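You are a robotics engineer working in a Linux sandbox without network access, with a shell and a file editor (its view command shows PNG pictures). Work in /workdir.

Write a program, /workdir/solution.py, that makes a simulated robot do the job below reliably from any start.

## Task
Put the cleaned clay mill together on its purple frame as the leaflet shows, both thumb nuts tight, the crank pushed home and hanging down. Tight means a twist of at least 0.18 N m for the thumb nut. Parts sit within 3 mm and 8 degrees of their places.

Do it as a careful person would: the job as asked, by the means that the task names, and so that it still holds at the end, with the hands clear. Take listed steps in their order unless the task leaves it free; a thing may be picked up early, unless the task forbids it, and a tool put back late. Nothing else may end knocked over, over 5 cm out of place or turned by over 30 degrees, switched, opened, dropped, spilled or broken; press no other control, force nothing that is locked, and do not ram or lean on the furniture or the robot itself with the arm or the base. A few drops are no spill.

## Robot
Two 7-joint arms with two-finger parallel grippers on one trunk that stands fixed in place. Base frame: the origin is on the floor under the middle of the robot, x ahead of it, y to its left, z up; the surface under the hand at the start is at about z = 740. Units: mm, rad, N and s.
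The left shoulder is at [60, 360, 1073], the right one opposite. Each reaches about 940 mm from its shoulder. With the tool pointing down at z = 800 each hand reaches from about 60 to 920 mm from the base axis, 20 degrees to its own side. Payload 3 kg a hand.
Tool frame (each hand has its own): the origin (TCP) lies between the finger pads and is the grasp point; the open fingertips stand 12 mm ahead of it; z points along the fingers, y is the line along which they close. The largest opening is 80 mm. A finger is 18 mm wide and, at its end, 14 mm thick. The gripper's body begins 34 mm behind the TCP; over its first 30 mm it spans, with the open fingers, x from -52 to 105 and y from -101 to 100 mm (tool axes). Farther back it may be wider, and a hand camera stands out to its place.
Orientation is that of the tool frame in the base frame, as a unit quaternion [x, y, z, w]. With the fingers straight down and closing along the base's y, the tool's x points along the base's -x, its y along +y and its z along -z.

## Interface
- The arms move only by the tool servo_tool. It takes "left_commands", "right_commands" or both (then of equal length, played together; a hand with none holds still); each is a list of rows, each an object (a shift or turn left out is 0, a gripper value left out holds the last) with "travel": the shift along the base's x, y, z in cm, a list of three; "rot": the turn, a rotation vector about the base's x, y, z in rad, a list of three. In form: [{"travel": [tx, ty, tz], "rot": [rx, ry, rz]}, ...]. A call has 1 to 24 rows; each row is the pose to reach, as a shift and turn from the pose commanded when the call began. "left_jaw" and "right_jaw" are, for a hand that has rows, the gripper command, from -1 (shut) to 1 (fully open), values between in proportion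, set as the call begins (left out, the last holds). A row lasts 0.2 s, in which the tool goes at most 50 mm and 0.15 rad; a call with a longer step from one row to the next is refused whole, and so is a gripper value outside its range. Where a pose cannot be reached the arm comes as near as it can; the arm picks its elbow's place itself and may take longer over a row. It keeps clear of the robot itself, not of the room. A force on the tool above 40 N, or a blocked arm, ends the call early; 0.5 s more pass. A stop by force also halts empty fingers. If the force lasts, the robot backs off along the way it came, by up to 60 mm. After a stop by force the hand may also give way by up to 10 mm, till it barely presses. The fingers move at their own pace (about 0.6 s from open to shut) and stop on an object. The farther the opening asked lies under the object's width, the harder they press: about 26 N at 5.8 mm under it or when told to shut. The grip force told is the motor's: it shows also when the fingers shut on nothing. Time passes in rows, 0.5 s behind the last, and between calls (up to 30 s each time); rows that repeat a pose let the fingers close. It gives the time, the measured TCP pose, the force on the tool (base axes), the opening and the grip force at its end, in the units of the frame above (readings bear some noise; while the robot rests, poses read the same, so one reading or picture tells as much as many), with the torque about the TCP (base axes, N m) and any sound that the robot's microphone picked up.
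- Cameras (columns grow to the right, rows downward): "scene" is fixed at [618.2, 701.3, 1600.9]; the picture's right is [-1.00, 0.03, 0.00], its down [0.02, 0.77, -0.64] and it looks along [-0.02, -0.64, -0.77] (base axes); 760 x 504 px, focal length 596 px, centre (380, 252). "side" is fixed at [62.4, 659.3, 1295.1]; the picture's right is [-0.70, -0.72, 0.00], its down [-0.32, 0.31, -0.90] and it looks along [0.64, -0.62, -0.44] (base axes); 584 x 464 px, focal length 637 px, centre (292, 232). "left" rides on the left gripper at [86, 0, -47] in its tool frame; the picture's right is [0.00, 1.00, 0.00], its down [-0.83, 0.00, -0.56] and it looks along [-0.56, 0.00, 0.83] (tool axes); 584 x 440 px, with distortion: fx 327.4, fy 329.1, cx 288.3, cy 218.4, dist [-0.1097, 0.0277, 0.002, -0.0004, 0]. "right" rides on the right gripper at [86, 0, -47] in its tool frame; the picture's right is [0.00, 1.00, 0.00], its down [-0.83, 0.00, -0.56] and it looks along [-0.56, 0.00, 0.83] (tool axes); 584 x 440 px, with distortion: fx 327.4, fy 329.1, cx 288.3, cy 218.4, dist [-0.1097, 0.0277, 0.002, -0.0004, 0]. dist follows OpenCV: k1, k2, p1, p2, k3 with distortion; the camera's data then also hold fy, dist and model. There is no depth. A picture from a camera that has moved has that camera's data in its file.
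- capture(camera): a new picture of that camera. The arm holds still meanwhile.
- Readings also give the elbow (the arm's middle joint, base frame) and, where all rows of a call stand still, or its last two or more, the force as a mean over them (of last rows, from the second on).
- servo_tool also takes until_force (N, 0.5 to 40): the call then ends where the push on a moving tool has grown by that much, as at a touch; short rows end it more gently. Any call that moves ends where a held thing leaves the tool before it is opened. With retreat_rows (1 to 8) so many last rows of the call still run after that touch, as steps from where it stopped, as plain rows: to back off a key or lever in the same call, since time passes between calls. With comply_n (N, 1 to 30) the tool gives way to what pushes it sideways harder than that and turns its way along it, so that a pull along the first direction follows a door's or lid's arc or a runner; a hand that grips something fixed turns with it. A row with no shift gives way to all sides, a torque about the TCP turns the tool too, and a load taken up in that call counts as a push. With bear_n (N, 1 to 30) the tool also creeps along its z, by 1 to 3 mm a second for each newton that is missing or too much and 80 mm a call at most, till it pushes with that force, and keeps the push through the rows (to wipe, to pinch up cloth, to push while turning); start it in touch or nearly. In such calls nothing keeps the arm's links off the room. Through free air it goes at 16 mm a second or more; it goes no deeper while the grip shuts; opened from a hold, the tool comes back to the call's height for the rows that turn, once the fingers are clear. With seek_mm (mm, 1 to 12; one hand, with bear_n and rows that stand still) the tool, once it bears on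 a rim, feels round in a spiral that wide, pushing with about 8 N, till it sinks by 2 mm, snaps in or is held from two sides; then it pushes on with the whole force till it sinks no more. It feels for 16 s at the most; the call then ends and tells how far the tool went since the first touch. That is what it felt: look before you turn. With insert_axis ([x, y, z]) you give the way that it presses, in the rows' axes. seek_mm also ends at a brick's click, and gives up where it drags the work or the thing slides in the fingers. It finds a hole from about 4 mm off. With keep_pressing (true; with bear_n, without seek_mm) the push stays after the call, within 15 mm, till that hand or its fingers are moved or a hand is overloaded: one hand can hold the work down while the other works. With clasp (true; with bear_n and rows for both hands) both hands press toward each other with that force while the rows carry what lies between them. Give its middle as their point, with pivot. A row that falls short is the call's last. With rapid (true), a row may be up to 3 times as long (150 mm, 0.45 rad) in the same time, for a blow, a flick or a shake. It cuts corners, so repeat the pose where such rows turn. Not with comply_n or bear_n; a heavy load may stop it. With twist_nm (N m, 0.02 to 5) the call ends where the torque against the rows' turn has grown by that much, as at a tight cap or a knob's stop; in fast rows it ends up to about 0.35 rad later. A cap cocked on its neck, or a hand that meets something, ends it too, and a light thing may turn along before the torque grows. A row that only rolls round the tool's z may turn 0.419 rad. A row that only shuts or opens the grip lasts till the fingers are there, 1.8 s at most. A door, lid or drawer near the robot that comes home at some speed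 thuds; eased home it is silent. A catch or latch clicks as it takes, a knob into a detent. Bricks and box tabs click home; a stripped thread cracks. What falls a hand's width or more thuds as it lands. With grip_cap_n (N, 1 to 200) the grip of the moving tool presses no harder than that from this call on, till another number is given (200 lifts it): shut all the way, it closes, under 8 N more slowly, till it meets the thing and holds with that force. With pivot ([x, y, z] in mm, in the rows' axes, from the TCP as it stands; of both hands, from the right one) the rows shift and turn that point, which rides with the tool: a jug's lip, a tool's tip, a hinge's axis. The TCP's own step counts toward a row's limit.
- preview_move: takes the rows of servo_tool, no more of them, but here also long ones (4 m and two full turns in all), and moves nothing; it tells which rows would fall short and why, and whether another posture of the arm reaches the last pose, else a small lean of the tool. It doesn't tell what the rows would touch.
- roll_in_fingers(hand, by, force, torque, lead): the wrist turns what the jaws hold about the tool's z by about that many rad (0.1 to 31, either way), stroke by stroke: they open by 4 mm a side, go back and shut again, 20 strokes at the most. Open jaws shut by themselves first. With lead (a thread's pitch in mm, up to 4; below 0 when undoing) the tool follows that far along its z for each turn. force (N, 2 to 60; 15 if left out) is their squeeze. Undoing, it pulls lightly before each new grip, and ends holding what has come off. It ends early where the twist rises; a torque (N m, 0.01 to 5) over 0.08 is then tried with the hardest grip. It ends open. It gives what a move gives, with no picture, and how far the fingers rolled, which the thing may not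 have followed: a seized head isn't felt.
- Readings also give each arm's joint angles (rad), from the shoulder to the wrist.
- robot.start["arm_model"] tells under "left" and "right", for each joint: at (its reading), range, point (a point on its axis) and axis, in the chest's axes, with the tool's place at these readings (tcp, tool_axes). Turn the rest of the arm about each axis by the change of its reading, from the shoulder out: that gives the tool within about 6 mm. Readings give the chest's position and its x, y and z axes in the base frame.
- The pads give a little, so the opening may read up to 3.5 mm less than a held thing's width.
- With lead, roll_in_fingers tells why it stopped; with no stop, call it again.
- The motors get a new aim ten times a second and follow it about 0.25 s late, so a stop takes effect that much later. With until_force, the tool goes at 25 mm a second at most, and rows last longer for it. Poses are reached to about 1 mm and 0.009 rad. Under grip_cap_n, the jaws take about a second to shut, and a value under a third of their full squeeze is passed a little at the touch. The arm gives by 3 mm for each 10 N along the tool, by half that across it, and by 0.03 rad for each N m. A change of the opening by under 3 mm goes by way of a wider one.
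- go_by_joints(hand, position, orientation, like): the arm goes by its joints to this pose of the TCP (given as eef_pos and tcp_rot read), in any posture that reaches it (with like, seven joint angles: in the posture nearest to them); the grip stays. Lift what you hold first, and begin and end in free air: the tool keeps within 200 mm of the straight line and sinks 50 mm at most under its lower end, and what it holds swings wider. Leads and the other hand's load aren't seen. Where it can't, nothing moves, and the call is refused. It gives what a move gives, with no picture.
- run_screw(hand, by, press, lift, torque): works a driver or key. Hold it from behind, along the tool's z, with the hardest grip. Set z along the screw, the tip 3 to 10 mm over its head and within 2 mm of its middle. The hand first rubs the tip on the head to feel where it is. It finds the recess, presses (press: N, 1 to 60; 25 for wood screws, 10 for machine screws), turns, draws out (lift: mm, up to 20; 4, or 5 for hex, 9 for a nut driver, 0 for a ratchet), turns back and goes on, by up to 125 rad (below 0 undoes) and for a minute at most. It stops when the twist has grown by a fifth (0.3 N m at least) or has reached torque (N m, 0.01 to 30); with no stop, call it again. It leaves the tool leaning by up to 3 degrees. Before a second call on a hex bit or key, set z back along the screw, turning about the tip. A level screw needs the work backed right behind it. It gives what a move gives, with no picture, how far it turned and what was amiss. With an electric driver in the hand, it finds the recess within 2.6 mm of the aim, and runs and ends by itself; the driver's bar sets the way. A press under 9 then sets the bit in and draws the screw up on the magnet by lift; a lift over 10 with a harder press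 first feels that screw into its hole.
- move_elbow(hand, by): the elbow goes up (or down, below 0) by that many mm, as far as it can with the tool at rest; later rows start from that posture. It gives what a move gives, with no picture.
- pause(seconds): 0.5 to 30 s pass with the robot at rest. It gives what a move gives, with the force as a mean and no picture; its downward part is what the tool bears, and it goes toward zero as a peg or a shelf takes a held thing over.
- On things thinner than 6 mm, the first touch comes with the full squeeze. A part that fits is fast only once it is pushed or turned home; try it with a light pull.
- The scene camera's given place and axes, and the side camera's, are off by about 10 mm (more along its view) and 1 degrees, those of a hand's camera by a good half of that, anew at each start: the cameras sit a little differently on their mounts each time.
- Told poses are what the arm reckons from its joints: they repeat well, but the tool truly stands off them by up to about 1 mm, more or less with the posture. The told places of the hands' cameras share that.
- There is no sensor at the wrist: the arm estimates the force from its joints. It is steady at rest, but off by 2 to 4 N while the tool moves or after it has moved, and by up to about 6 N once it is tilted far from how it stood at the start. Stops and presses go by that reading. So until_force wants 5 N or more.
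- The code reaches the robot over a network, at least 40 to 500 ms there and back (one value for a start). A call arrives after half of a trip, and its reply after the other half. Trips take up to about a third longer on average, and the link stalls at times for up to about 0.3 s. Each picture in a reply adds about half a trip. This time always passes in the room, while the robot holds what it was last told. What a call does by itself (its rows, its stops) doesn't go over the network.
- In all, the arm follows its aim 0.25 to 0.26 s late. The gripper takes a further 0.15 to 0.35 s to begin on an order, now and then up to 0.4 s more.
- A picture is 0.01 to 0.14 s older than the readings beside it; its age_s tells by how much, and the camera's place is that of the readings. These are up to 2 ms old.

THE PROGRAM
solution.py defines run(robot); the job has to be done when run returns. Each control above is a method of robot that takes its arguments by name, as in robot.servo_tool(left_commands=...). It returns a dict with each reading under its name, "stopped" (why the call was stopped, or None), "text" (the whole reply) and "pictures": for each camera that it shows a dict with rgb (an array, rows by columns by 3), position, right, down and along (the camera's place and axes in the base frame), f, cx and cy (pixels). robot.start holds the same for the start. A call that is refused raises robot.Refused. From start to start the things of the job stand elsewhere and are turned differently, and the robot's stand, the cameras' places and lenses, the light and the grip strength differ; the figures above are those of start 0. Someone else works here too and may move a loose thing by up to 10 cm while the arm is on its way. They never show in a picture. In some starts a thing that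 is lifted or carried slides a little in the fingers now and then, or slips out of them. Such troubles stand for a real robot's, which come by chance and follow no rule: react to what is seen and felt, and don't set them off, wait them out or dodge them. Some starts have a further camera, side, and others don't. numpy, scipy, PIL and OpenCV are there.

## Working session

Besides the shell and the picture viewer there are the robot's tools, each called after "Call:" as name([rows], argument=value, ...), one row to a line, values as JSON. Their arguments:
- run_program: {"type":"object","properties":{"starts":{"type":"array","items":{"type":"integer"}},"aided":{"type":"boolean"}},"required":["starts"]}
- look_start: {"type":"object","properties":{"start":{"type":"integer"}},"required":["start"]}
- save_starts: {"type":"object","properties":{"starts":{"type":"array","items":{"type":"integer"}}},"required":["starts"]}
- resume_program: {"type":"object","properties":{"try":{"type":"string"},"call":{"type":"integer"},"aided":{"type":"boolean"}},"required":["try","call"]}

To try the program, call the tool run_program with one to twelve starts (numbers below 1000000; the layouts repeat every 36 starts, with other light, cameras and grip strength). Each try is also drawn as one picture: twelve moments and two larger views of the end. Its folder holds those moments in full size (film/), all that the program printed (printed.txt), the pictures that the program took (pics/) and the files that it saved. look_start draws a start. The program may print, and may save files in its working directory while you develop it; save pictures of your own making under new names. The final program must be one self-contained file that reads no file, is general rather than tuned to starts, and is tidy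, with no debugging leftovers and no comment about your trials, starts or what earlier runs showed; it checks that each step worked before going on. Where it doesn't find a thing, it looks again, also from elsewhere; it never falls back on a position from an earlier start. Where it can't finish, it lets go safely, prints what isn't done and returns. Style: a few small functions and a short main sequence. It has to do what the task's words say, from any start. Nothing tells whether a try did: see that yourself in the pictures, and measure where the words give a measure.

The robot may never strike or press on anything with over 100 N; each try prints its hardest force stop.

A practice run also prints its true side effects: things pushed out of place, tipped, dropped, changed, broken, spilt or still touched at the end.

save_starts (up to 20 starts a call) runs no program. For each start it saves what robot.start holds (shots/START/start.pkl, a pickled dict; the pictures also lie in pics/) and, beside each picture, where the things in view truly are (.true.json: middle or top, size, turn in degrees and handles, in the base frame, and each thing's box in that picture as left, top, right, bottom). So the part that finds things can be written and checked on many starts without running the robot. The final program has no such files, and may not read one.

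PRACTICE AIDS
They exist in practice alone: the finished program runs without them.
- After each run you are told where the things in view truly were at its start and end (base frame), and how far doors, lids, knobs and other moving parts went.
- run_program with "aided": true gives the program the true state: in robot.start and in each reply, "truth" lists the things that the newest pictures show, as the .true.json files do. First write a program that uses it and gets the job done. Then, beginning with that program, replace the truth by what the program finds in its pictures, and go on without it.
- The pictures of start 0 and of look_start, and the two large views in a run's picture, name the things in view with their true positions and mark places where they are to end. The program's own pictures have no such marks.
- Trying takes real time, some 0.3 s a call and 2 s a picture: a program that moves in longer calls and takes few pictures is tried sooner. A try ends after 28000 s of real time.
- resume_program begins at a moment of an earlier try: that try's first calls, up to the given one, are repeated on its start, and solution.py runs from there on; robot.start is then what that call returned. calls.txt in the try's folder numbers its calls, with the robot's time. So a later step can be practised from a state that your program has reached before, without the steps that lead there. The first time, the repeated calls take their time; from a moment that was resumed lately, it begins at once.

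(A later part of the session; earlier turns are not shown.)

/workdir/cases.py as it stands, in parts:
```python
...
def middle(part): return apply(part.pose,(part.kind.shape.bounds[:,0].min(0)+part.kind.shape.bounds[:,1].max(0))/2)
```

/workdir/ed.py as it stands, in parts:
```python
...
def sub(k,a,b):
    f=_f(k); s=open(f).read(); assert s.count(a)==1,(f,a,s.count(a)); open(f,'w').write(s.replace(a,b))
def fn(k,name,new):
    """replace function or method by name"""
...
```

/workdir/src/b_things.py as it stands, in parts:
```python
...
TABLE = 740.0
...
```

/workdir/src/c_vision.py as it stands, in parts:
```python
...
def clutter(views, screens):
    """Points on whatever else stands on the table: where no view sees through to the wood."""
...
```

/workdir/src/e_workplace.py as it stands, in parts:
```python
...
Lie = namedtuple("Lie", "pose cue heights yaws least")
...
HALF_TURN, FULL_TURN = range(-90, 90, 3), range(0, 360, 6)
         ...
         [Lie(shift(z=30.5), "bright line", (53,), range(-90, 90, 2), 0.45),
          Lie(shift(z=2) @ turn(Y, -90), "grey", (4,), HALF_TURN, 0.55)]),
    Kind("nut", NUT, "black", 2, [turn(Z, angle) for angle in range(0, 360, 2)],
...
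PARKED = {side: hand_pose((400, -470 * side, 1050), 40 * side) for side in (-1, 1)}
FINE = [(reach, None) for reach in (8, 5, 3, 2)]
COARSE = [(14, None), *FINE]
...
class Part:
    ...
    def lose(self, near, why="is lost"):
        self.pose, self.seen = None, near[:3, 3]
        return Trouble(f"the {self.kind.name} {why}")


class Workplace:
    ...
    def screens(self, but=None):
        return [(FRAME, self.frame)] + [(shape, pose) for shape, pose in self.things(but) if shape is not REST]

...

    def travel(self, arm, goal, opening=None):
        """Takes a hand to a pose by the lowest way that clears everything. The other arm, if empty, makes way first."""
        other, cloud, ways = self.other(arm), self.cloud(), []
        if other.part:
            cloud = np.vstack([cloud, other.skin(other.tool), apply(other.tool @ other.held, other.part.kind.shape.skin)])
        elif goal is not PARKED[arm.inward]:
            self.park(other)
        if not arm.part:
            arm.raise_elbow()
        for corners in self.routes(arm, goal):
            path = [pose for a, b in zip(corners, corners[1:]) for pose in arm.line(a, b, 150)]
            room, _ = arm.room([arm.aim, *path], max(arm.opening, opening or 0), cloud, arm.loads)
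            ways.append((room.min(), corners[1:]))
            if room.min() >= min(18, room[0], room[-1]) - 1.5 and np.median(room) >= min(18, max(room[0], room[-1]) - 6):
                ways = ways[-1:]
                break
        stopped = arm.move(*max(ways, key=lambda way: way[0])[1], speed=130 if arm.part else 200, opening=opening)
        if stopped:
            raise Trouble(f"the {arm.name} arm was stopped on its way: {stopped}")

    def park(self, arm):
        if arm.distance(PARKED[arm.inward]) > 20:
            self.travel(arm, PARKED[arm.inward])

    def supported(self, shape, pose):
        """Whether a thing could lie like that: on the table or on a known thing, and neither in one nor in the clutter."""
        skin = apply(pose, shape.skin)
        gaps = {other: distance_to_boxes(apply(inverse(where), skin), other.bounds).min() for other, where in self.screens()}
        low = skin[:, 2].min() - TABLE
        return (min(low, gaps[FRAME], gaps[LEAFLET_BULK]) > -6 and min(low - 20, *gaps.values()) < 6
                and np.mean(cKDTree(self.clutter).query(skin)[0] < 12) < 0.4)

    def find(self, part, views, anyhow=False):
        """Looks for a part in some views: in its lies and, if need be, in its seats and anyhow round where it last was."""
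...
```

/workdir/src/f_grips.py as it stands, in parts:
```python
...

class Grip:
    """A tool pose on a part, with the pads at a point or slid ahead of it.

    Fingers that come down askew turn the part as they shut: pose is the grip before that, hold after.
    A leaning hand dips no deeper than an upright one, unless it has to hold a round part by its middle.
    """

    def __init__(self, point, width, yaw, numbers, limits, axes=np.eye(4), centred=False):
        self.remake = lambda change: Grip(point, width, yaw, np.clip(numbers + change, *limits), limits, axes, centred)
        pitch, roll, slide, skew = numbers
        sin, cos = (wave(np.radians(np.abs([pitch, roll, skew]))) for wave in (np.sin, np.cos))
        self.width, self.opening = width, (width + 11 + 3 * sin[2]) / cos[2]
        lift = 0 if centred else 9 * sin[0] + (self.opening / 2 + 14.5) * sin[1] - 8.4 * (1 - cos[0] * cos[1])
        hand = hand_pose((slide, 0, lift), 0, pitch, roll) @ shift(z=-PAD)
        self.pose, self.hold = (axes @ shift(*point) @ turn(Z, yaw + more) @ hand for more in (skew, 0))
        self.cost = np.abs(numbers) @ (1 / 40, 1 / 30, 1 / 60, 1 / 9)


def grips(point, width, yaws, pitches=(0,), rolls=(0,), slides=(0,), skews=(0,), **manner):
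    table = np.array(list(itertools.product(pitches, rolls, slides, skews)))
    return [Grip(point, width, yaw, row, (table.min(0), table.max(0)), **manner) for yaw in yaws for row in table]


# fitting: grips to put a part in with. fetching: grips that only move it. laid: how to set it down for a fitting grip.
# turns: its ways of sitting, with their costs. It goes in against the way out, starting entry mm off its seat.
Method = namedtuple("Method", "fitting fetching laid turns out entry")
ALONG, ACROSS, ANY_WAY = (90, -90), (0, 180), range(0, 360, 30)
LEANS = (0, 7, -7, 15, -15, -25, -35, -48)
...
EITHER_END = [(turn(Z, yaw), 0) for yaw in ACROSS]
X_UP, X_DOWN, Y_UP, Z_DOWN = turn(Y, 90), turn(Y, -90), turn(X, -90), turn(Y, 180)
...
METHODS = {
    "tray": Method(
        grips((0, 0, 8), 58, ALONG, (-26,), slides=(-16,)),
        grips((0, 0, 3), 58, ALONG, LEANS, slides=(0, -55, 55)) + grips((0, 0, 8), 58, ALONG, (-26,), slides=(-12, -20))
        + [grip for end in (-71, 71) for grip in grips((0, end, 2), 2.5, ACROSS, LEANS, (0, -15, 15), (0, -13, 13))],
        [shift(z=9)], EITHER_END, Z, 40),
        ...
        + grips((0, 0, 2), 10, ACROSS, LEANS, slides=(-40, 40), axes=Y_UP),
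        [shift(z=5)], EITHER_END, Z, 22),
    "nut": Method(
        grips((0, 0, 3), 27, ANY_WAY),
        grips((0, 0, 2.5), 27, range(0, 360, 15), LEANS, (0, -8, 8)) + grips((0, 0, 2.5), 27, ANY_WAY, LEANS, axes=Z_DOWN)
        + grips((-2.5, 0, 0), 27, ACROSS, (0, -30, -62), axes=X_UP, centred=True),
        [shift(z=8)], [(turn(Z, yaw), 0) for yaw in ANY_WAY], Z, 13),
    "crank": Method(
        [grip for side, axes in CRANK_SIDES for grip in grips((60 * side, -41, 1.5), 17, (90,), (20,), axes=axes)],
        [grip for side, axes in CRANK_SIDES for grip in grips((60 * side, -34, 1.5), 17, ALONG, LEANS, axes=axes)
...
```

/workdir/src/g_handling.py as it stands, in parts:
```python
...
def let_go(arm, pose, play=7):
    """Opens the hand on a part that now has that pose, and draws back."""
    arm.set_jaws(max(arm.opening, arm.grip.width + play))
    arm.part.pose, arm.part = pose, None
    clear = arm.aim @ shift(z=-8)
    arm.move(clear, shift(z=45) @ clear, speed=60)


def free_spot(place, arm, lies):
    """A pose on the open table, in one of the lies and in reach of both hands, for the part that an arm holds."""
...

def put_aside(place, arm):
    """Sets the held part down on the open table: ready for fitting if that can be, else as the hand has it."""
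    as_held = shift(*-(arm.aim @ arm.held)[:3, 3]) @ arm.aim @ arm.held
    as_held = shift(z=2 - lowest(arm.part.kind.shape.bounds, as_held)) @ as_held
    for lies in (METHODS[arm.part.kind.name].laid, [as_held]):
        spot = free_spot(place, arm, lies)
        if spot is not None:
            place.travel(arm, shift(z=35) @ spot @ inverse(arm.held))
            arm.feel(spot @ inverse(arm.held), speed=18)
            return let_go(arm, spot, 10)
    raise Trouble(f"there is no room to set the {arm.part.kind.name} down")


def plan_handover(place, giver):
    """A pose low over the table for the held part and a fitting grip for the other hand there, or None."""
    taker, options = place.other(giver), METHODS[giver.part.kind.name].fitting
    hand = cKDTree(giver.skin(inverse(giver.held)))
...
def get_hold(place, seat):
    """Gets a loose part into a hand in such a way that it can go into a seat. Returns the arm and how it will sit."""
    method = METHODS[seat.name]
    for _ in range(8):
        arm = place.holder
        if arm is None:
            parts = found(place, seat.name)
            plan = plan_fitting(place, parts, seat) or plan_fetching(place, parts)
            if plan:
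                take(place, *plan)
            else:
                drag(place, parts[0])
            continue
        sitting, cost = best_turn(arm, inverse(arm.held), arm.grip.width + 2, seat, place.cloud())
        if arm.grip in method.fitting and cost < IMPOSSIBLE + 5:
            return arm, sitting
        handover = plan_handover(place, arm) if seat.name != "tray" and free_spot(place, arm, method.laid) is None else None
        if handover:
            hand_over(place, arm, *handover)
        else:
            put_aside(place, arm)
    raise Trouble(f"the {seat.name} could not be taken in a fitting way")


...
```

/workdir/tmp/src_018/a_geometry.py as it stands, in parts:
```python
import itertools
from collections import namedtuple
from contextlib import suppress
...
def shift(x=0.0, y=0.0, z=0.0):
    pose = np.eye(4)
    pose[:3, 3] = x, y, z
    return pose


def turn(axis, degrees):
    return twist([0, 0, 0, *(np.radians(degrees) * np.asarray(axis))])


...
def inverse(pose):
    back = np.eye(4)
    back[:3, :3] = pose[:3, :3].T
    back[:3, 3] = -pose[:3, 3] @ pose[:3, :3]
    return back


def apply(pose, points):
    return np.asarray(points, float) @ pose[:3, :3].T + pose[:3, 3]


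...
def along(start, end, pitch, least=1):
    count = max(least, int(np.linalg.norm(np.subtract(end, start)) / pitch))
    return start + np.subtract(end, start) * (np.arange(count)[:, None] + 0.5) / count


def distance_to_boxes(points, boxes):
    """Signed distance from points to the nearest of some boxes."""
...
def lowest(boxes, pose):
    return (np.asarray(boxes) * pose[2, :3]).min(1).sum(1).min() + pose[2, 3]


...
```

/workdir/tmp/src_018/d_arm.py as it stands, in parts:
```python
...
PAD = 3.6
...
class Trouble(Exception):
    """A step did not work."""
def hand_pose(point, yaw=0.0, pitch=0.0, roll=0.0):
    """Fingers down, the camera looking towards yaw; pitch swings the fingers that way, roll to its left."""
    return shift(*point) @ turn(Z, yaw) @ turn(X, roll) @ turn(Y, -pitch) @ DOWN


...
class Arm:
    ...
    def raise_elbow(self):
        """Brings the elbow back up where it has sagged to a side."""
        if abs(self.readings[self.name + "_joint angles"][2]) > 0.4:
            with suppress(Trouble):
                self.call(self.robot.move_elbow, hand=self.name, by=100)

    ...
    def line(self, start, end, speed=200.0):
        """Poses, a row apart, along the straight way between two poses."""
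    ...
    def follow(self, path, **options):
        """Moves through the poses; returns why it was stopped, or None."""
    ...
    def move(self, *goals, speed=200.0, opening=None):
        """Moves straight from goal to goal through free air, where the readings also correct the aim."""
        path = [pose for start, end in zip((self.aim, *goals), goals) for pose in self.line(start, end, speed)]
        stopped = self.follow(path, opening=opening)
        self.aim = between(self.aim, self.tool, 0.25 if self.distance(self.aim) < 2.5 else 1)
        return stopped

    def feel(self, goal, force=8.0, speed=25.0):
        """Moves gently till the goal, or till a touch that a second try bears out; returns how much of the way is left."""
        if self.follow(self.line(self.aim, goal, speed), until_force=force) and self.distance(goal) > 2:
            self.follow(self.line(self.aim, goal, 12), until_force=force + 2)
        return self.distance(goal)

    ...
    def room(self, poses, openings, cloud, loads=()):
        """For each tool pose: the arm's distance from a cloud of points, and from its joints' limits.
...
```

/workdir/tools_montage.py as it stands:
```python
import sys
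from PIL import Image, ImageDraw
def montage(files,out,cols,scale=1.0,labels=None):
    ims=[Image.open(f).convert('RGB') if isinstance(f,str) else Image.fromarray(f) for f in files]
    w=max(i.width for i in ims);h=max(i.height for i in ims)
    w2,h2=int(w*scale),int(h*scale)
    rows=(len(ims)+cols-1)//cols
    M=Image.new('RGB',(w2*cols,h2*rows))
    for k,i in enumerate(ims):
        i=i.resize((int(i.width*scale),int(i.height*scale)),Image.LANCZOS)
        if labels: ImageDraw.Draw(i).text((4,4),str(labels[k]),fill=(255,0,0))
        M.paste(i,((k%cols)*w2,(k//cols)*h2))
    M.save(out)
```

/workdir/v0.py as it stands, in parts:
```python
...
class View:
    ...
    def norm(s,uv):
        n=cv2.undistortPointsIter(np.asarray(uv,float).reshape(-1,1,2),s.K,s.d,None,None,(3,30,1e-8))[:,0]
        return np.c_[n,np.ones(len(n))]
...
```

```bash
cd /workdir && cat src/h_steps.py src/y_debug.py src/z_drop.py src/z_try.py; cat ed.py lg.sh build.sh
```

```text
# ---------------------------------------------------------------- the steps of the leaflet

TIGHT, THREAD = 0.18, 1.0


def line_up(place, arm, target):
    """Brings the held part to a pose in the frame's axes, judging both by the same pictures.

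    A hand sees its own scraper only edge on, so the other hand watches that from the front.
    """
    place.travel(arm, arm.frame @ shift(*14 * METHODS[arm.part.kind.name].out) @ target @ inverse(arm.held))
    watchers = [arm]
    if arm.part.kind.name == "scraper":
        watchers.append(place.other(arm))
        watchers[1].move(looking(apply(place.frame, (target[0, 3], 0, 112)), 350, 15 * watchers[1].inward, 20), opening=80)
    for _ in range(4):
        views = [place.look_at_mill(watcher) for watcher in watchers]
        see_load(place, arm, views)
        goal = arm.tool @ inverse(views[0].tool) @ place.frame @ target @ inverse(arm.held)
        settled = arm.part.kind.shape.apart(goal @ arm.held, arm.aim @ arm.held) < 0.8
        arm.follow(arm.line(arm.aim, goal, 30))
        if settled:
            break
    return watchers


def insert(place, arm, sitting, seat):
    """Eases the held part into its seat. It circles a little at the mouth, so that no end stays caught on a rim."""
    kind, method = arm.part.kind, METHODS[seat.name]
    watchers = line_up(place, arm, shift(*method.entry * method.out) @ sitting)
    if best_turn(arm, inverse(arm.held), arm.grip.width + 2, seat, place.cloud())[1] > IMPOSSIBLE + 5:
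        raise Trouble(f"the {kind.name} has slid too far in the fingers")
    entry, held, out = arm.aim, arm.held, arm.frame[:3, :3] @ method.out
    sway = np.tile(circle(0, out, 1.1, 7)[0], (3, 1)) * np.minimum(np.arange(20, -1, -1) / 3, 1)[:, None]
    caught = arm.follow([shift(*side - depth * out) @ entry for side, depth in zip(sway, np.linspace(1.5, 7.5, 21))],
                        until_force=14)
    slotted = kind.name in ("roller", "scraper")
    if slotted:
        see_load(place, arm, [place.look_at_mill(watcher) for watcher in watchers])
        caught = caught or kind.shape.apart(held, arm.held) > 3.5
    if caught or arm.feel(shift(*(seat.release - method.entry) * out) @ entry, 8, 15) > (5 if slotted else 2.5):
        arm.move(entry, speed=30)
        raise Trouble(f"the {kind.name} did not go in")


def wrench(arm):
    """Turns the nut on in small steps with a hard grip, till its lobes begin to pry the fingers apart.

    Returns the twist at the end, as the drop of the reading when the fingers open: that is free of the reading's drift.
    """
    arm.set_jaws(0, grip_cap_n=32)
    narrowest, twists = arm.opening, [arm.torque] * 3
    while len(twists) < 38 and arm.opening < narrowest + 0.35 and np.mean(twists[-3:]) < twists[0] + 3 * TIGHT:
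        arm.servo([arm.aim @ turn(Z, 1.6)] * 2)
        narrowest = min(narrowest, arm.opening)
        twists.append(arm.torque)
    arm.set_jaws(38, grip_cap_n=200)
    return np.mean(twists[-3:]) - arm.torque


def screw_down(place, arm, seat):
    """Starts the nut on its thread, runs it down and makes it well past tight."""
    grip, height = METHODS["nut"].fitting[0], seat.release + 0.7 if arm.part else 0
    down = arm.frame @ best_turn(arm, grip.pose, grip.opening, seat, place.cloud())[0] @ grip.pose
    if arm.part:
        down = shift(*(down - arm.aim)[:3, 3]) @ hand_pose(arm.aim[:3, 3], arm.heading(arm.aim)[0])
        arm.part.pose, arm.part = place.frame @ seat.pose, None
    else:
        place.travel(arm, shift(z=30) @ down, grip.opening)
        arm.feel(down)
    margins = itertools.chain((1.6, 1.5, 1.4), itertools.repeat(1.25))
    for stint in range(10):
        stopped = arm.roll(by=31 if stint and height else 3, force=15, torque=1.3 * TIGHT, lead=THREAD)
        height = max(height - THREAD * abs(arm.readings["fingers rolled"]) / (2 * np.pi), 0)
        arm.move(shift(z=height) @ down, speed=30)
        if stopped or not height:
            arm.move(arm.aim @ turn(Z, -10 - 17 * stint % 45))
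            if wrench(arm) > next(margins) * TIGHT:
                return arm.move(shift(z=50) @ arm.aim, speed=60)
    raise Trouble("the thumb nut does not get tight")


def hang_crank(place, arm, seat):
    """Swings the crank down in loose fingers, lets it hang, and pushes its hub home with the fingertips."""
    axle = arm.frame[:3, 1]
    push = arm.frame @ hand_pose(apply(seat.pose, -15.7 * Y), 90, 30) @ shift(9, 0, -12)
    if arm.part:
        spoke = -60 * (arm.tool @ arm.held)[:3, 2]
        swing = [turn(np.sign(np.cross(spoke, axle)[2]) * axle, angle) for angle in range(4, 61, 4)]
        arm.set_jaws(0, grip_cap_n=5)
        arm.follow([shift(*apply(swung, spoke) - spoke) @ arm.aim for swung in swing], until_force=12)
        arm.set_jaws(80, grip_cap_n=200)
        arm.part.pose, arm.part = place.frame @ seat.pose, None
        arm.move(shift(*-35 * axle) @ arm.aim, speed=40)
    else:
        place.travel(arm, shift(*-40 * axle) @ push)
    arm.move(shift(*-40 * axle) @ push, shift(*-22 * axle) @ push, speed=80, opening=0)
    arm.feel(shift(*3.5 * axle) @ push, 12, 12)
    arm.move(shift(*-25 * axle) @ push, speed=40)


def sits(kind, pose, due, tolerance=2.5):
    """Whether a part's middle is within the tolerance of where it is due, and the part is turned as it should be."""
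    middle = (kind.shape.bounds[:, 0].min(0) + kind.shape.bounds[:, 1].max(0)) / 2
    angle = min(np.linalg.norm(gap(pose @ same, due)[1]) for same in kind.symmetries)
    return np.linalg.norm(apply(pose, middle) - apply(due, middle)) < tolerance and angle < np.radians(6)


def check_seat(place, arm, part, seat):
    """Looks at the mill, from more sides while in doubt, to see that a part sits in its seat."""
    kind, due, views = part.kind, place.frame @ seat, []
    middle = apply(place.frame, (0, seat[1, 3], max(seat[2, 3], 60)))
    for looker, yaw in itertools.product((arm, place.other(arm)), (10, 60)):
        stand = looking(middle, 230, yaw * looker.inward, 55)
        if looker.postures([stand])[1][0] > 0.15:
            place.travel(looker, stand, 80)
            views.append(place.look_at_mill(looker))
            pose, support = refine(views, kind.shape, due, SNUG, FINE[1:], place.screens(part))
            if support > 0.5 - 0.05 * len(views) and sits(kind, pose, due):
                part.pose, part.seated = due, True
                return
    raise part.lose(due, "does not sit in its place")


def fill(place, seat):
    """Puts a part into its seat, unless one is in already, makes it fast and checks it."""
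    due, slack = place.frame @ seat.pose, {"nut": 7, "crank": 18}.get(seat.name, 2.5)
    part = next((part for part in found(place, seat.name) if sits(part.kind, part.pose, due, slack)), None)
    arm = place.arms[int(seat.pose[1, 3] <= 0)]
    if part is None:
        arm, sitting = get_hold(place, seat)
        part = arm.part
        insert(place, arm, sitting, seat)
    if seat.name == "nut":
        screw_down(place, arm, seat)
    elif seat.name == "crank":
        hang_crank(place, arm, seat)
    elif arm.part:
        let_go(arm, due)
    check_seat(place, arm, part, seat.pose)


def fetch_early(place):
    """Moves the parts that a filled mill would keep the hands from to the open table."""
    mill = [apply(place.frame @ seat.pose, part.kind.shape.skin) for seat in SEATS for part in place.loose(seat.name)[:1]]
    if place.holder:
        put_aside(place, place.holder)
    for part in found(place, "cover", "nut"):
        method, cloud = METHODS[part.kind.name], np.vstack([place.cloud(), *mill])
        hemmed_in = all(cost_to_pick(arm, options, part.pose, cloud).min() > 4
                        for options in (method.fitting, method.fetching) for arm in place.arms)
        plan = hemmed_in and plan_fetching(place, [part])
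        if plan:
            take(place, *plan)
            put_aside(place, place.holder)


def regroup(place):
    """After a mishap: notes what has slipped out, and lifts the empty hands clear of whatever may lie about."""
    for arm in place.arms:
        if arm.part and (arm.empty or arm.opening > arm.grip.width + 6):
            arm.part.lose(arm.tool)
            arm.part = None
        rise = 20 if arm.part else max(TABLE + 240 - arm.aim[2, 3], 0)
        if rise and arm.move(shift(z=rise) @ arm.aim) == "out of reach":
            with suppress(Trouble):
                arm.unwind(hand_pose((480, -300 * arm.inward, TABLE + 300), 40 * arm.inward))


def persist(step, place, *details):
    """Runs a step, and runs it again after a mishap."""
    for _ in range(7):
        try:
            return step(place, *details)
        except Trouble as trouble:
            print(f"{trouble}; trying again")
            regroup(place)
    raise Trouble("too many mishaps in one step")


def withdraw(place):
    """Sets down whatever is still held and takes both hands away."""
    for arm in sorted(place.arms, key=lambda arm: arm.part is None):
        if arm.part:
            put_aside(place, arm)
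        place.park(arm)


def run(robot):
    place = Workplace(robot)
    try:
        persist(survey, place)
        for index, seat in enumerate(SEATS):
            if index < 2:
                persist(fetch_early, place)
            persist(fill, place, seat)
    except Trouble as trouble:
        print(f"giving up: {trouble}. Not in place: {', '.join(p.kind.name for p in place.parts if not p.seated)}")
    with suppress(Trouble):
        persist(withdraw, place)


# ================================================================ DEBUG (dev only)
import pickle, time, os, traceback
np.set_printoptions(suppress=True, linewidth=200, precision=2)
_LOG = open('log.txt', 'w')
_N = {'call': 0, 'pic': 0}
def log(*a):
    print(*a, file=_LOG, flush=True)
def six(T):
    return np.r_[T[:3, 3], np.degrees(Rotation.from_matrix(T[:3, :3]).as_rotvec())].round(2)
class Spy:
    def __init__(self, robot):
        self.robot, self.start, self.Refused = robot, robot.start, robot.Refused
    def __getattr__(self, name):
        def call(**k):
            _N['call'] += 1
            try: r = getattr(self.robot, name)(**k)
            except self.Refused as e: log('REFUSED', name, e); _N['call'] -= 1; raise
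            if name == 'capture':
                _N['picture'] = r['pictures'][k['camera']]; _N['truth'] = r.get('truth'); return r
            h = k.get('hand') or ('left' if 'left_commands' in k else 'right')
            rows = k.get(h + '_commands')
            opts = {a: (round(b, 2) if isinstance(b, float) else b) for a, b in k.items() if 'commands' not in a}
            known = ('left_', 'right_', 'chest', 'time_s', 'text', 'pictures', 'truth', 'left joints', 'right joints')
            extra = {a: b for a, b in r.items() if not a.startswith(known) and b is not None and not a.startswith('stopped in')}
            log(f"#{_N['call']} t{r.get('time_s', 0):.0f} {h[0]}", name if not rows else f"{len(rows)}r {(np.array(rows[-1]['travel']) * 10).round(1)}", opts or '',
                '->', r.get(h + '_eef_pos'), 'F', r.get(h + '_contact_force'), 'M', r.get(h + '_wrist_torque'), 'o', r.get(h + '_opening'), r.get(h + '_grasp_force'), extra or '')
            with open('joints.pkl', 'ab') as f: pickle.dump((_N['call'], h, r.get(h + '_eef_pos'), r.get(h + '_tcp_rot'), r.get(h + '_joint angles')), f)
            return r
        return call
_look = Arm.look
def _look2(self):
    v = _look(self); v.n = _N['call']
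    pickle.dump(dict(arm=self.name, picture={k: x for k, x in _N['picture'].items()}, opening=self.opening, truth=_N['truth'], state=state(_N['place'], False)), open(f'v{v.n:03d}.pkl', 'wb'))
    t = _N['truth']; t = t['things'] if isinstance(t, dict) else t
    if t and self.part:
        me = (self.tool @ inverse(self.grip.hold))[:3, 3]
        c = [x for x in t if self.part.kind.name in x['name']]
        if c:
            x = min(c, key=lambda x: np.linalg.norm(x['centre'] - me))
            log(f"   v{v.n} TRUE {self.part.kind.name} in tool", ((x['centre'] - me) @ self.tool[:3, :3]).round(1), x['yaw'], x['tilt'], x['foot_top_z'])
    return v
Arm.look = _look2
_NAMES = {id(globals()[n]): n for n in 'FRAME TRAY ROLLER SCRAPER COVER NUT CRANK LEAFLET'.split()}
_refine = refine
def refine(views, shape, pose, *a, **k):
    p, s = _refine(views, shape, pose, *a, **k)
    if len(views) == 1 and hasattr(views[0], 'n'):
        v = views[0]; d = gap(pose, p)
        log(f"   v{v.n} {_NAMES.get(id(shape))} sup {s:.2f} moved", d[0], np.degrees(d[1]), 'at', p[:3, 3])
        c = inverse(v.pose) @ p; q = apply(c, shape.outline(inverse(c)[:3, 3])[0])
        with open(f'o{v.n:03d}.pkl', 'ab') as f: pickle.dump((_NAMES.get(id(shape)), s, v.pixels(q[q[:, 2] > 5])), f)
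    return p, s
def _pack(g):
    if g is None: return None
    for n, m in METHODS.items():
        if g in m.fitting: return (n, m.fitting.index(g))
    return {k: v for k, v in vars(g).items() if k != 'remake'}
def _unpack(g):
    if g is None: return None
    if isinstance(g, tuple): return METHODS[g[0]].fitting[g[1]]
    x = Grip.__new__(Grip); vars(x).update(g); return x
def state(place, full=True):
    return dict(arms=[{k: (place.parts.index(v) if k == 'part' and v is not None else _pack(v) if k == 'grip' else v) for k, v in vars(a).items() if k not in ('robot', 'readings')} for a in place.arms],
                parts=[{k: v for k, v in vars(p).items() if k != 'kind'} for p in place.parts], frame=place.frame,
                fixed=[p for _, p in place.fixed], clutter=place.clutter if full else None)
def checkpoint(place, name):
    pickle.dump((_N['call'], state(place)), open(f'c_{name}.pkl', 'wb')); log('=====', name, 'call', _N['call'], 'cpu %.0f' % time.process_time())
def restore(robot, file):
    _N['call'], s = pickle.load(open(file, 'rb'))
    place = Workplace.__new__(Workplace); readings = dict(robot.start)
    place.parts = [Part(kind) for kind in KINDS for _ in range(kind.count)]
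    for p, d in zip(place.parts, s['parts']): vars(p).update(d)
    place.arms = [Arm.__new__(Arm) for _ in range(2)]
    for a, d in zip(place.arms, s['arms']):
        vars(a).update(d, robot=robot, readings=readings); a.part = None if a.part is None else place.parts[a.part]; a.grip = _unpack(a.grip)
    place.frame, place.fixed, place.clutter = s['frame'], list(zip((LEAFLET_BULK, REST), s['fixed'])), s['clutter']
    _N['place'] = place
    return place


# dev only: let go of parts in mid-carry, to rehearse recovery. _DROPS maps kinds to how many drops.
_travel = Workplace.travel
def _travel2(self, arm, goal, opening=None):
    if 'rng' not in _N: _N['rng'] = np.random.default_rng(int(abs(self.arms[0].mount[0, 3]) * 1e6) + _SEED)
    rng = _N['rng']
    if not arm.part or not _DROPS.get(arm.part.kind.name) or rng.random() < _SKIP or getattr(arm.part, 'dropped', 0):
        return _travel(self, arm, goal, opening)
    _DROPS[arm.part.kind.name] -= 1; arm.part.dropped = 1
    follow = arm.follow
    def cut(path, **k):
        del arm.follow
        n = rng.integers(1, len(path) + 1)
        follow(path[:n]); log('DROP', arm.part.kind.name, six(arm.tool @ arm.held))
        _OUT.append('DROP%s' % ((arm.tool @ arm.held - self.frame)[:3, 3].round().astype(int).tolist(),))
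        arm.servo((path[n - 1:] + path[-1:] * 4)[1:5], arm.opening + 14); arm.set_jaws(0)
        return 'x'
    arm.follow = cut
    return _travel(self, arm, goal, opening)
Workplace.travel = _travel2
def persist(step, place, *details):
    for _ in range(5):
        try: return step(place, *details)
        except Trouble as trouble:
            print(f"{trouble}".replace('arm was stopped on its way', 'stop')); regroup(place)
    _OUT.append('GAVEUP')
    if place.holder: put_aside(place, place.holder)
    for part in place.parts:
        if part.pose is None and not part.seated: part.seated = True
_drag = drag
def drag(place, part):
    _OUT.append(f'drag{_N["call"]}'); _drag(place, part)
_hand_over = hand_over
def hand_over(*a):
    _OUT.append(f'pass{_N["call"]}'); _hand_over(*a)


_OUT = []
_print = print
def print(*a, **k):
    if 'file' in k: return _print(*a, **k)
    log('PRINT', *a); _OUT.append(f'[{_N["call"]} ' + ' '.join(map(str, a)).replace('; trying again', '').replace('the ', '').replace('; commanded pose is now measured one', '')[:120] + ']')
_fill = fill
def fill(place, seat):
    name = seat.name; _fill(place, seat); k = sum(p.seated for p in place.parts); _OUT.append(name[:3]); checkpoint(place, str(k))
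_survey = survey
def survey(place):
    _N['place'] = place; _survey(place); checkpoint(place, '0')
_find = Workplace.find
def _find2(self, part, views, *a, **k):
    r = _find(self, part, views, *a, **k); log('FIND', part.kind.name, [getattr(v, 'n', 0) for v in views][-8:], 'rating %.2f' % r, None if part.pose is None else six(part.pose)); return r
Workplace.find = _find2
_locate = locate
def locate(place, part):
    checkpoint(place, f'lost{_N["call"]}'); return _locate(place, part)
_run = run
def finish():
    import resource
    _print(' '.join(_OUT), 'cpu %.0f rss %.0f' % (time.process_time(), resource.getrusage(0).ru_maxrss / 1024))
def run(robot):
    try: _run(Spy(robot))
    except Exception: log(traceback.format_exc()); _OUT.append('CRASH ' + traceback.format_exc()[-250:])
    finish()
import re,glob,ast
def _f(k): return glob.glob(f'/workdir/src/{k}_*.py')[0] if len(k)==1 else k
def sub(k,a,b):
    f=_f(k); s=open(f).read(); assert s.count(a)==1,(f,a,s.count(a)); open(f,'w').write(s.replace(a,b))
def fn(k,name,new):
    """replace function or method by name"""
    f=_f(k); s=open(f).read(); ns=[n for n in ast.walk(ast.parse(s)) if isinstance(n,(ast.FunctionDef,ast.ClassDef)) and n.name==name]; assert len(ns)==1,(name,len(ns))
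    n=ns[0]; L=s.split('\n'); first=min([n.lineno]+[d.lineno for d in n.decorator_list])
    end=n.end_lineno
    if not new:
        while end<len(L) and not L[end].strip(): end+=1
    L[first-1:end]=new.strip('\n').split('\n') if new else []; open(f,'w').write('\n'.join(L))
#!/bin/bash
# lg.sh RUN from to [width] (call numbers); keeps only best fit per view/shape
python - "$@" <<'PY'
import sys,re
run,a,b=sys.argv[1],int(sys.argv[2]),int(sys.argv[3]); w=int(sys.argv[4]) if len(sys.argv)>4 else 200
n=0; out=[]
for l in open(f'/workdir/runs/{run}/log.txt'):
    if l[0]=='#': n=int(l.split()[0][1:])
    if not a<=n<=b: continue
    l=re.sub(r" M \[.*?\]","",l.rstrip())
    for x,y in (("(the readings are from after the stop)",""),("; the commanded pose is now the measured one",""),(", "," "),("'",""),("left_jaw","jaw"),("right_jaw","jaw"),("until_force","uf"),("stopped in row",""),(" hand out of reach approached as far as the arm can"," OOR"),(" (1 is at the shoulder)","")): l=l.replace(x,y)
    l=re.sub(r"the force on the tool changed.*","touch",l); l=re.sub(r" +"," ",l).replace("[ ","[").replace(" ]","]")
    m=re.search(r"F \[(.*?)\]",l)
    if m and max(abs(float(v)) for v in m[1].split())<4.5: l=l.replace(m[0]+' ','')
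    if ' FRAME sup' in l: continue
    if ' sup ' in l and out and out[-1].split()[:3]==l.split()[:3]:
        if float(l.split()[3])-.17>float(out[-1].split()[3]): out[-1]=l
        continue
    out.append(l)
print('\n'.join(o[:w] for o in out))
PY
#!/bin/bash
cd /workdir; cat src/[a-h]_*.py "$@" > solution.py; python -m pyflakes solution.py 2>/dev/null | grep -v "unused\|redefinition" ; python -c "import solution"
```

View /workdir/start0/pics/000_scene.png

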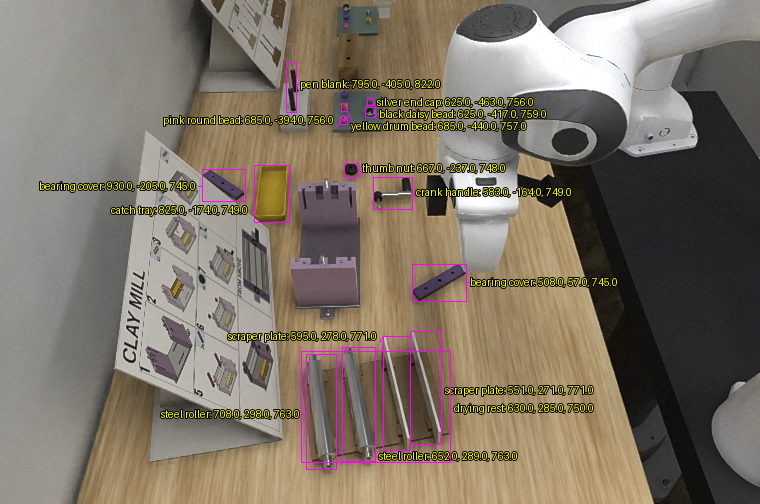

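```bash
cd /workdir && rm -rf tmp/src_019 && cp -r src tmp/src_019 && cat > tmp/e1.py <<'EOF'
from ed import *
sub('a', "import itertools\n", "import heapq\nimport itertools\n")
fn('e', 'routes', '''
    def waypoints(self, arm, goal):
        """Poses that a way may lead through, each with the end (0 or 1) that it lies straight above or in front of."""
        ends, front = (arm.aim, goal), -150 * self.frame[:3, 0]
        steps = [rise * Z for rise in (0, 20, 45, 80, 130, 190)] + [front] * bool(arm.part)
        points = [(shift(*step) @ end, index) for step in steps for index, end in enumerate(ends)]
        for x, y, level in itertools.product((-150, 0, 135), (-195, 195), ends) if arm.part else ():
            points.append((shift(*apply(self.frame, (x, y, level[2, 3] - TABLE)) - goal[:3, 3]) @ goal, None))
        return zip(*points)

    def route(self, arm, goal, opening, cloud):
        """The corners of the cheapest way that clears everything. A load is best kept low and over the open table."""
        poses, owners = self.waypoints(arm, goal)
        rooms, spots = arm.room(poses, opening, cloud, arm.loads)[0], np.array(poses)[:, :3, 3]
        ahead, things = np.linalg.norm(spots - spots[1], axis=1), cKDTree(cloud[:, :2])

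        def effort(a, b):
            leg = along(spots[a], spots[b], 20)
            exposure = np.mean((leg[:, 2] - TABLE) / 30 + 6 * (things.query(leg[:, :2])[0] < 45)) if arm.part else 0
            return (np.linalg.norm(spots[b] - spots[a]) + 10) * (1 + exposure) + ahead[b] - ahead[a]

        def squeeze(a, b):
            needed = min(CLEARANCE, rooms[owners[a]] - 1.5) if owners[a] == owners[b] is not None else CLEARANCE
            leg = [poses[a], *arm.line(poses[a], poses[b], 90)]
            return 1e4 * np.maximum(needed - arm.room(leg, opening, cloud, arm.loads)[0], 0).sum()

        heap, done = [(0, True, (0,))], {*np.flatnonzero(rooms[2:] < 0) + 2}
        while 1 not in done:
            cost, checked, way = heapq.heappop(heap)
            if way[-1] not in done and not checked:
                heapq.heappush(heap, (cost + squeeze(*way[-2:]), True, way))
            elif way[-1] not in done:
                done.add(way[-1])
                for onward in {*range(len(poses))} - done:
                    heapq.heappush(heap, (cost + effort(way[-1], onward), False, (*way, onward)))
        return [poses[index] for index in way[1:]], rooms[1] < CLEARANCE
''')
fn('e', 'travel', '''
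    def travel(self, arm, goal, opening=None):
        """Takes a hand to a pose, the last stretch slowly if it is tight. The other arm, if empty, makes way first."""
        other, cloud = self.other(arm), self.cloud()
        if other.part:
            cloud = np.vstack([cloud, other.skin(other.tool), apply(other.tool @ other.held, other.part.kind.shape.skin)])
        elif goal is not PARKED[arm.inward]:
            self.park(other)
        if not arm.part:
            arm.raise_elbow()
        corners, tight = self.route(arm, goal, max(arm.opening, opening or 0), cloud)
        stopped = arm.move(*corners[:len(corners) - tight], speed=130 if arm.part else 200, opening=opening)
        stopped = stopped or tight and arm.move(goal, speed=70, opening=opening)
        if stopped:
            raise Trouble(f"the {arm.name} arm was stopped on its way: {stopped}")
''')
sub('e', 'FINE = [(reach', 'CLEARANCE = 15.0\nFINE = [(reach')
sub('d', "for pose in self.line(start, end, speed)]\n        stopped = self.follow(path, opening=opening)", "for pose in (*self.line(start, end, speed), end)]\n        stopped = self.follow(path[:-1], opening=opening)")
# scraper flat on the rest
sub('e', '''          Lie(shift(z=2) @ turn(Y, -90), "grey", (4,), HALF_TURN, 0.55)]),''', '''          *(Lie(shift(z=height) @ turn(Y, -90), "grey", (height + 2,), HALF_TURN, 0.55) for height in (2, 22))]),''')
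fn('e', 'supported', '''
    def supported(self, shape, pose):
        """Whether a thing could lie like that: on the table or on a known thing, and neither in one nor in the clutter."""
        skin = apply(pose, shape.skin)
        gaps = [distance_to_boxes(apply(inverse(where), skin), other.bounds).min() for other, where in self.screens()]
        low = skin[:, 2].min() - TABLE
        return (min(low, *gaps[:2]) > -6 and min(low - 20, *gaps) < 6
                and np.mean(cKDTree(self.clutter).query(skin)[0] < 12) < 0.4)
''')
# grips
fn('f', 'Grip', '''
class Grip:
    """A tool pose on a part, with the pads at a point or slid ahead of it.

    Fingers that come down askew turn the part as they shut: pose is the grip before that, hold after.
    A leaning hand dips no deeper than an upright one, unless it has to hold a round part by its middle.
    """

    def __init__(self, point, width, yaw, numbers, limits, axes=np.eye(4), centred=False, extra=0):
        self.remake = lambda change: Grip(point, width, yaw, np.clip(numbers + change, *limits), limits, axes, centred, extra)
        pitch, roll, slide, skew = numbers
        sin, cos = (wave(np.radians(np.abs([pitch, roll, skew]))) for wave in (np.sin, np.cos))
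        self.width, self.opening = width, (width + 11 + 3 * sin[2]) / cos[2]
        lift = 0 if centred else 9 * sin[0] + (self.opening / 2 + 14.5) * sin[1] - 8.4 * (1 - cos[0] * cos[1])
        self.pose, self.hold = (axes @ shift(*point) @ turn(Z, heading) @ hand_pose((slide, 0, lift), 0, pitch, lean)
                                @ shift(z=-PAD) for heading, lean in ((yaw + skew, roll), (yaw, roll * centred)))
        self.cost = np.abs(numbers) @ (1 / 40, 1 / 30, 1 / 60, 1 / 9) + extra
''')
sub('f', '''# fitting: grips to put a part in with. fetching: grips that only move it. laid: how to set it down for a fitting grip.
# turns: its ways of sitting, with their costs. It goes in against the way out, starting entry mm off its seat.
Method = namedtuple("Method", "fitting fetching laid turns out entry")''',
'''# fitting: grips to put a part in with. fetching: grips that only move it. laid: how to set it down for a fitting grip.
# turns: its ways of sitting, with their costs. It goes in against the way out, starting entry mm off its seat.
# tipped: how to set it down, if it was found on its side, so that it settles the right way up.
Method = namedtuple("Method", "fitting fetching laid turns out entry tipped", defaults=[[]])''')
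sub('f', "[shift(z=5)], EITHER_END, Z, 22),", "[shift(z=5)], EITHER_END, Z, 22, [shift(z=19) @ turn(X, 90 + lean) for lean in (-33, 33)]),")
sub('f', '''        grips((0, 0, 2.5), 27, range(0, 360, 15), LEANS, (0, -8, 8)) + grips((0, 0, 2.5), 27, ANY_WAY, LEANS, axes=Z_DOWN)
        + grips((-2.5, 0, 0), 27, ACROSS, (0, -30, -62), axes=X_UP, centred=True),
        [shift(z=8)], [(turn(Z, yaw), 0) for yaw in ANY_WAY], Z, 13),''',
'''        grips((0, 0, 2.5), 27, range(0, 360, 15), LEANS, (0, -8, 8))
        + [grip for leans, extra in ((LEANS[-1:], 0), (LEANS[:-1], 12))
           for grip in grips((0, 0, 2.5), 27, ANY_WAY, leans, axes=Z_DOWN, extra=extra)
           + grips((-2.5, 0, 0), 27, ACROSS, leans, axes=X_UP, centred=True, extra=extra)],
        [shift(z=8)], [(turn(Z, yaw), 0) for yaw in ANY_WAY], Z, 13, [shift(z=10.5) @ turn(Y, -17)]),''')
fn('g', 'put_aside', '''
def put_aside(place, arm):
    """Sets the held part down on the open table: ready for fitting if that can be, else as the hand has it."""
    part, method = arm.part, METHODS[arm.part.kind.name]
    as_held = shift(*-(arm.aim @ arm.held)[:3, 3]) @ arm.aim @ arm.held
    for lies in (method.laid, method.tipped, [shift(z=2 - lowest(part.kind.shape.bounds, as_held)) @ as_held]):
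        spot = free_spot(place, arm, lies)
        if spot is not None:
            place.travel(arm, shift(z=30) @ spot @ inverse(arm.held))
            arm.feel(spot @ inverse(arm.held), speed=18)
            let_go(arm, spot, 10)
            if lies is not method.laid:
                part.lose(spot)
            return
    raise Trouble(f"there is no room to set the {part.kind.name} down")
''')
sub('g', '''        handover = plan_handover(place, arm) if seat.name != "tray" and free_spot(place, arm, method.laid) is None else None
''', '''        awkward = seat.name != "tray" and free_spot(place, arm, method.laid + method.tipped) is None
        handover = awkward and plan_handover(place, arm)
''')
sub('h', "for _ in range(7):", "for _ in range(12):")
EOF
python - < tmp/e1.py && ./build.sh && cat off.py | head -80; cat replay.py; ls runs | tail -30
```

```text
"""offline helpers: load(run,n) -> (place, arm, view, truth)"""
import pickle,glob,os,numpy as np,cv2
from solution import *
import solution as S_
np.set_printoptions(suppress=True,linewidth=220,precision=1)
_st=pickle.load(open('/workdir/shots/0/start.pkl','rb'))
def _unpack(g):
    if g is None: return None
    if isinstance(g, tuple): return METHODS[g[0]].fitting[g[1]]
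    x = Grip.__new__(Grip); vars(x).update(g); return x
def mkplace(s,opening=80):
    place=Workplace.__new__(Workplace); readings={k:v for k,v in _st.items() if k!='pictures'}
    readings['left_opening']=readings['right_opening']=opening
    place.parts=[Part(kind) for kind in KINDS for _ in range(kind.count)]
    for p,d in zip(place.parts,s['parts']): vars(p).update(d)
    place.arms=[Arm.__new__(Arm) for _ in range(2)]
    for a,d in zip(place.arms,s['arms']):
        vars(a).update(d,robot=None,readings=readings); a.part=None if a.part is None else place.parts[a.part]; a.grip=_unpack(d.get('grip'))
    place.frame,place.fixed,place.clutter=s['frame'],list(zip((LEAFLET_BULK,REST),s['fixed'])),s['clutter'] if s['clutter'] is not None else np.zeros((0,3))
    return place
def load(run,n):
    d=pickle.load(open(f'/workdir/runs/{run}/v{n:03d}.pkl','rb')); place=mkplace(d['state'],d['opening'])
    arm=place.arms[d['arm']=='right']; t=d.get('truth'); t=t['things'] if isinstance(t,dict) else t
    return place,arm,View(arm,d['picture']),t
def numbers(run): return sorted(int(os.path.basename(f)[1:-4]) for f in glob.glob(f'/workdir/runs/{run}/v*.pkl'))
def runs(pat): return sorted((os.path.basename(d) for d in glob.glob('/workdir/runs/'+pat)),key=lambda r:(r[:3],int(r.split('start')[1])))
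def true_of(t,name,near):
    c=[x for x in t or [] if name in x['name']]
    return min(c,key=lambda x:np.linalg.norm(x['centre']-near)) if c else None
def draw(view,shape,pose,col=(255,0,0),im=None):
    im=view.rgb.copy() if im is None else im
    c=inverse(view.pose)@pose; q=apply(c,shape.outline(inverse(c)[:3,3])[0])
    for u,v in view.pixels(q[q[:,2]>5]): cv2.circle(im,(int(round(u)),int(round(v))),1,col,-1)
    return im
from tools_montage import montage
def ck(run,name='0'): return mkplace(pickle.load(open(f'/workdir/runs/{run}/c_{name}.pkl','rb'))[1])
def full(run,n):
    place,arm,v,t=load(run,n); place.clutter=ck(run).clutter; return place,arm,v,t
def top(place,tools=(),scale=.6):
    im=np.full((int(850*scale),int(1250*scale),3),255,np.uint8)
    def put(P,col):
        for p in P[np.argsort(P[:,2])]:
            h=np.clip((p[2]-TABLE)/170,0,1); cv2.circle(im,(int((560-p[1])*scale),int((1120-p[0])*scale)),1,tuple(int(c*h+210*(1-h)*(c>0)+150*(1-h)*(c==0)) for c in col),-1)
    put(place.clutter,(255,0,0)); put(place.cloud()[len(place.clutter):],(0,0,255))
    for arm,T in tools: put(arm.skin(T),(0,160,0))
    return im
def ideal(i):
    """a place built from the truth of layout i"""
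    from truth import things
    place=ck('018_start7'); T=things(i); place.clutter=np.zeros((0,3))
    def at(t,more=0): return shift(*t['centre'][:2],TABLE)@turn(Z,t['yaw']+more)
    by=lambda n:[t for t in T if n in t['name']]
    b=by('bead board') or by('daisy'); c=np.array(b[0]['centre'][:2])+((50,440) if 'board' in b[0]['name'] else (80,417))
    place.frame=shift(*c,TABLE)
    for a in place.arms: a.frame=place.frame
    place.clutter=apply(shift(c[0]-50,c[1]-440,TABLE),Shape([box(55,70,(0,28)),box((110,170),(-70,70),(0,20)),box((133,147),(28,42),(0,160))]).skin)
    place.fixed=[]
    for t in by('leaflet')[:1] or [dict(centre=c+(222,140),yaw=-90)]: place.fixed.append((LEAFLET_BULK,at(t,90)@shift(-75)@LEAFLET_LEAN))
    for p in place.parts: p.pose=None
    for n,more in (('tray',90),('cover',90),('roller',0),('scraper',90),('nut',0)):
        for p,t in zip(place.loose(n),by(n)): p.pose=at(t,more)@p.kind.lies[0].pose
    d=[p.pose for p in place.loose('roller','scraper') if p.pose is not None]
    place.fixed.append((REST,shift(*np.mean(d,0)[:2,3],TABLE)@turn(Z,by('scraper')[0]['yaw']+90)))
    return place
from off import *
from truth import things
import time,resource
def replay(run):
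    i=int(run.split('start')[1])
    ds=[pickle.load(open(f'/workdir/runs/{run}/v{n:03d}.pkl','rb')) for n in numbers(run)[:16]]
    if len(ds)<16: return None,None
    class R: start=pickle.load(open(f'/workdir/shots/{i}/start.pkl','rb'))
    place=Workplace(R); it=iter(ds); out=[]
    def look_from(arm,poses):
        vs=[]
        for p in poses:
            d=next(it); assert d['arm']==arm.name
            arm.offsets=d['state']['arms'][arm.name=='right']['offsets']; vs.append(View(arm,d['picture']))
        return vs
    S_.look_from=look_from
    cal=calibrate
    def c2(*a): r=cal(*a); out.append('cal%.2f'%r[1])
    S_.calibrate=c2
    f=Workplace.find
    def f2(self,part,views,*a,**k):
        r=f(self,part,views,*a,**k); place.views=views
        t=true_of(things(i),part.kind.name,part.pose[:3,3]) if part.pose is not None else None
        out.append(f'{part.kind.name[:3]}{r:.2f}/'+('%.0f'%np.linalg.norm((t['centre']-part.pose[:3,3])[:2]) if t else '-'))
    Workplace.find=f2
    try: S_.survey(place)
    finally: Workplace.find=f
    return place,out
015_start3
015_start4
016_start0
016_start12
016_start3
016_start4
016_start6
016_start9
017_start16
017_start19
017_start23
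017_start25
017_start27
017_start3
017_start6
017_start7
018_start16
018_start23
018_start25
018_start28
018_start31
018_start33
018_start35
018_start7
019_start2
019_start42
019_start43
019_start5
019_start67
019_start8
```

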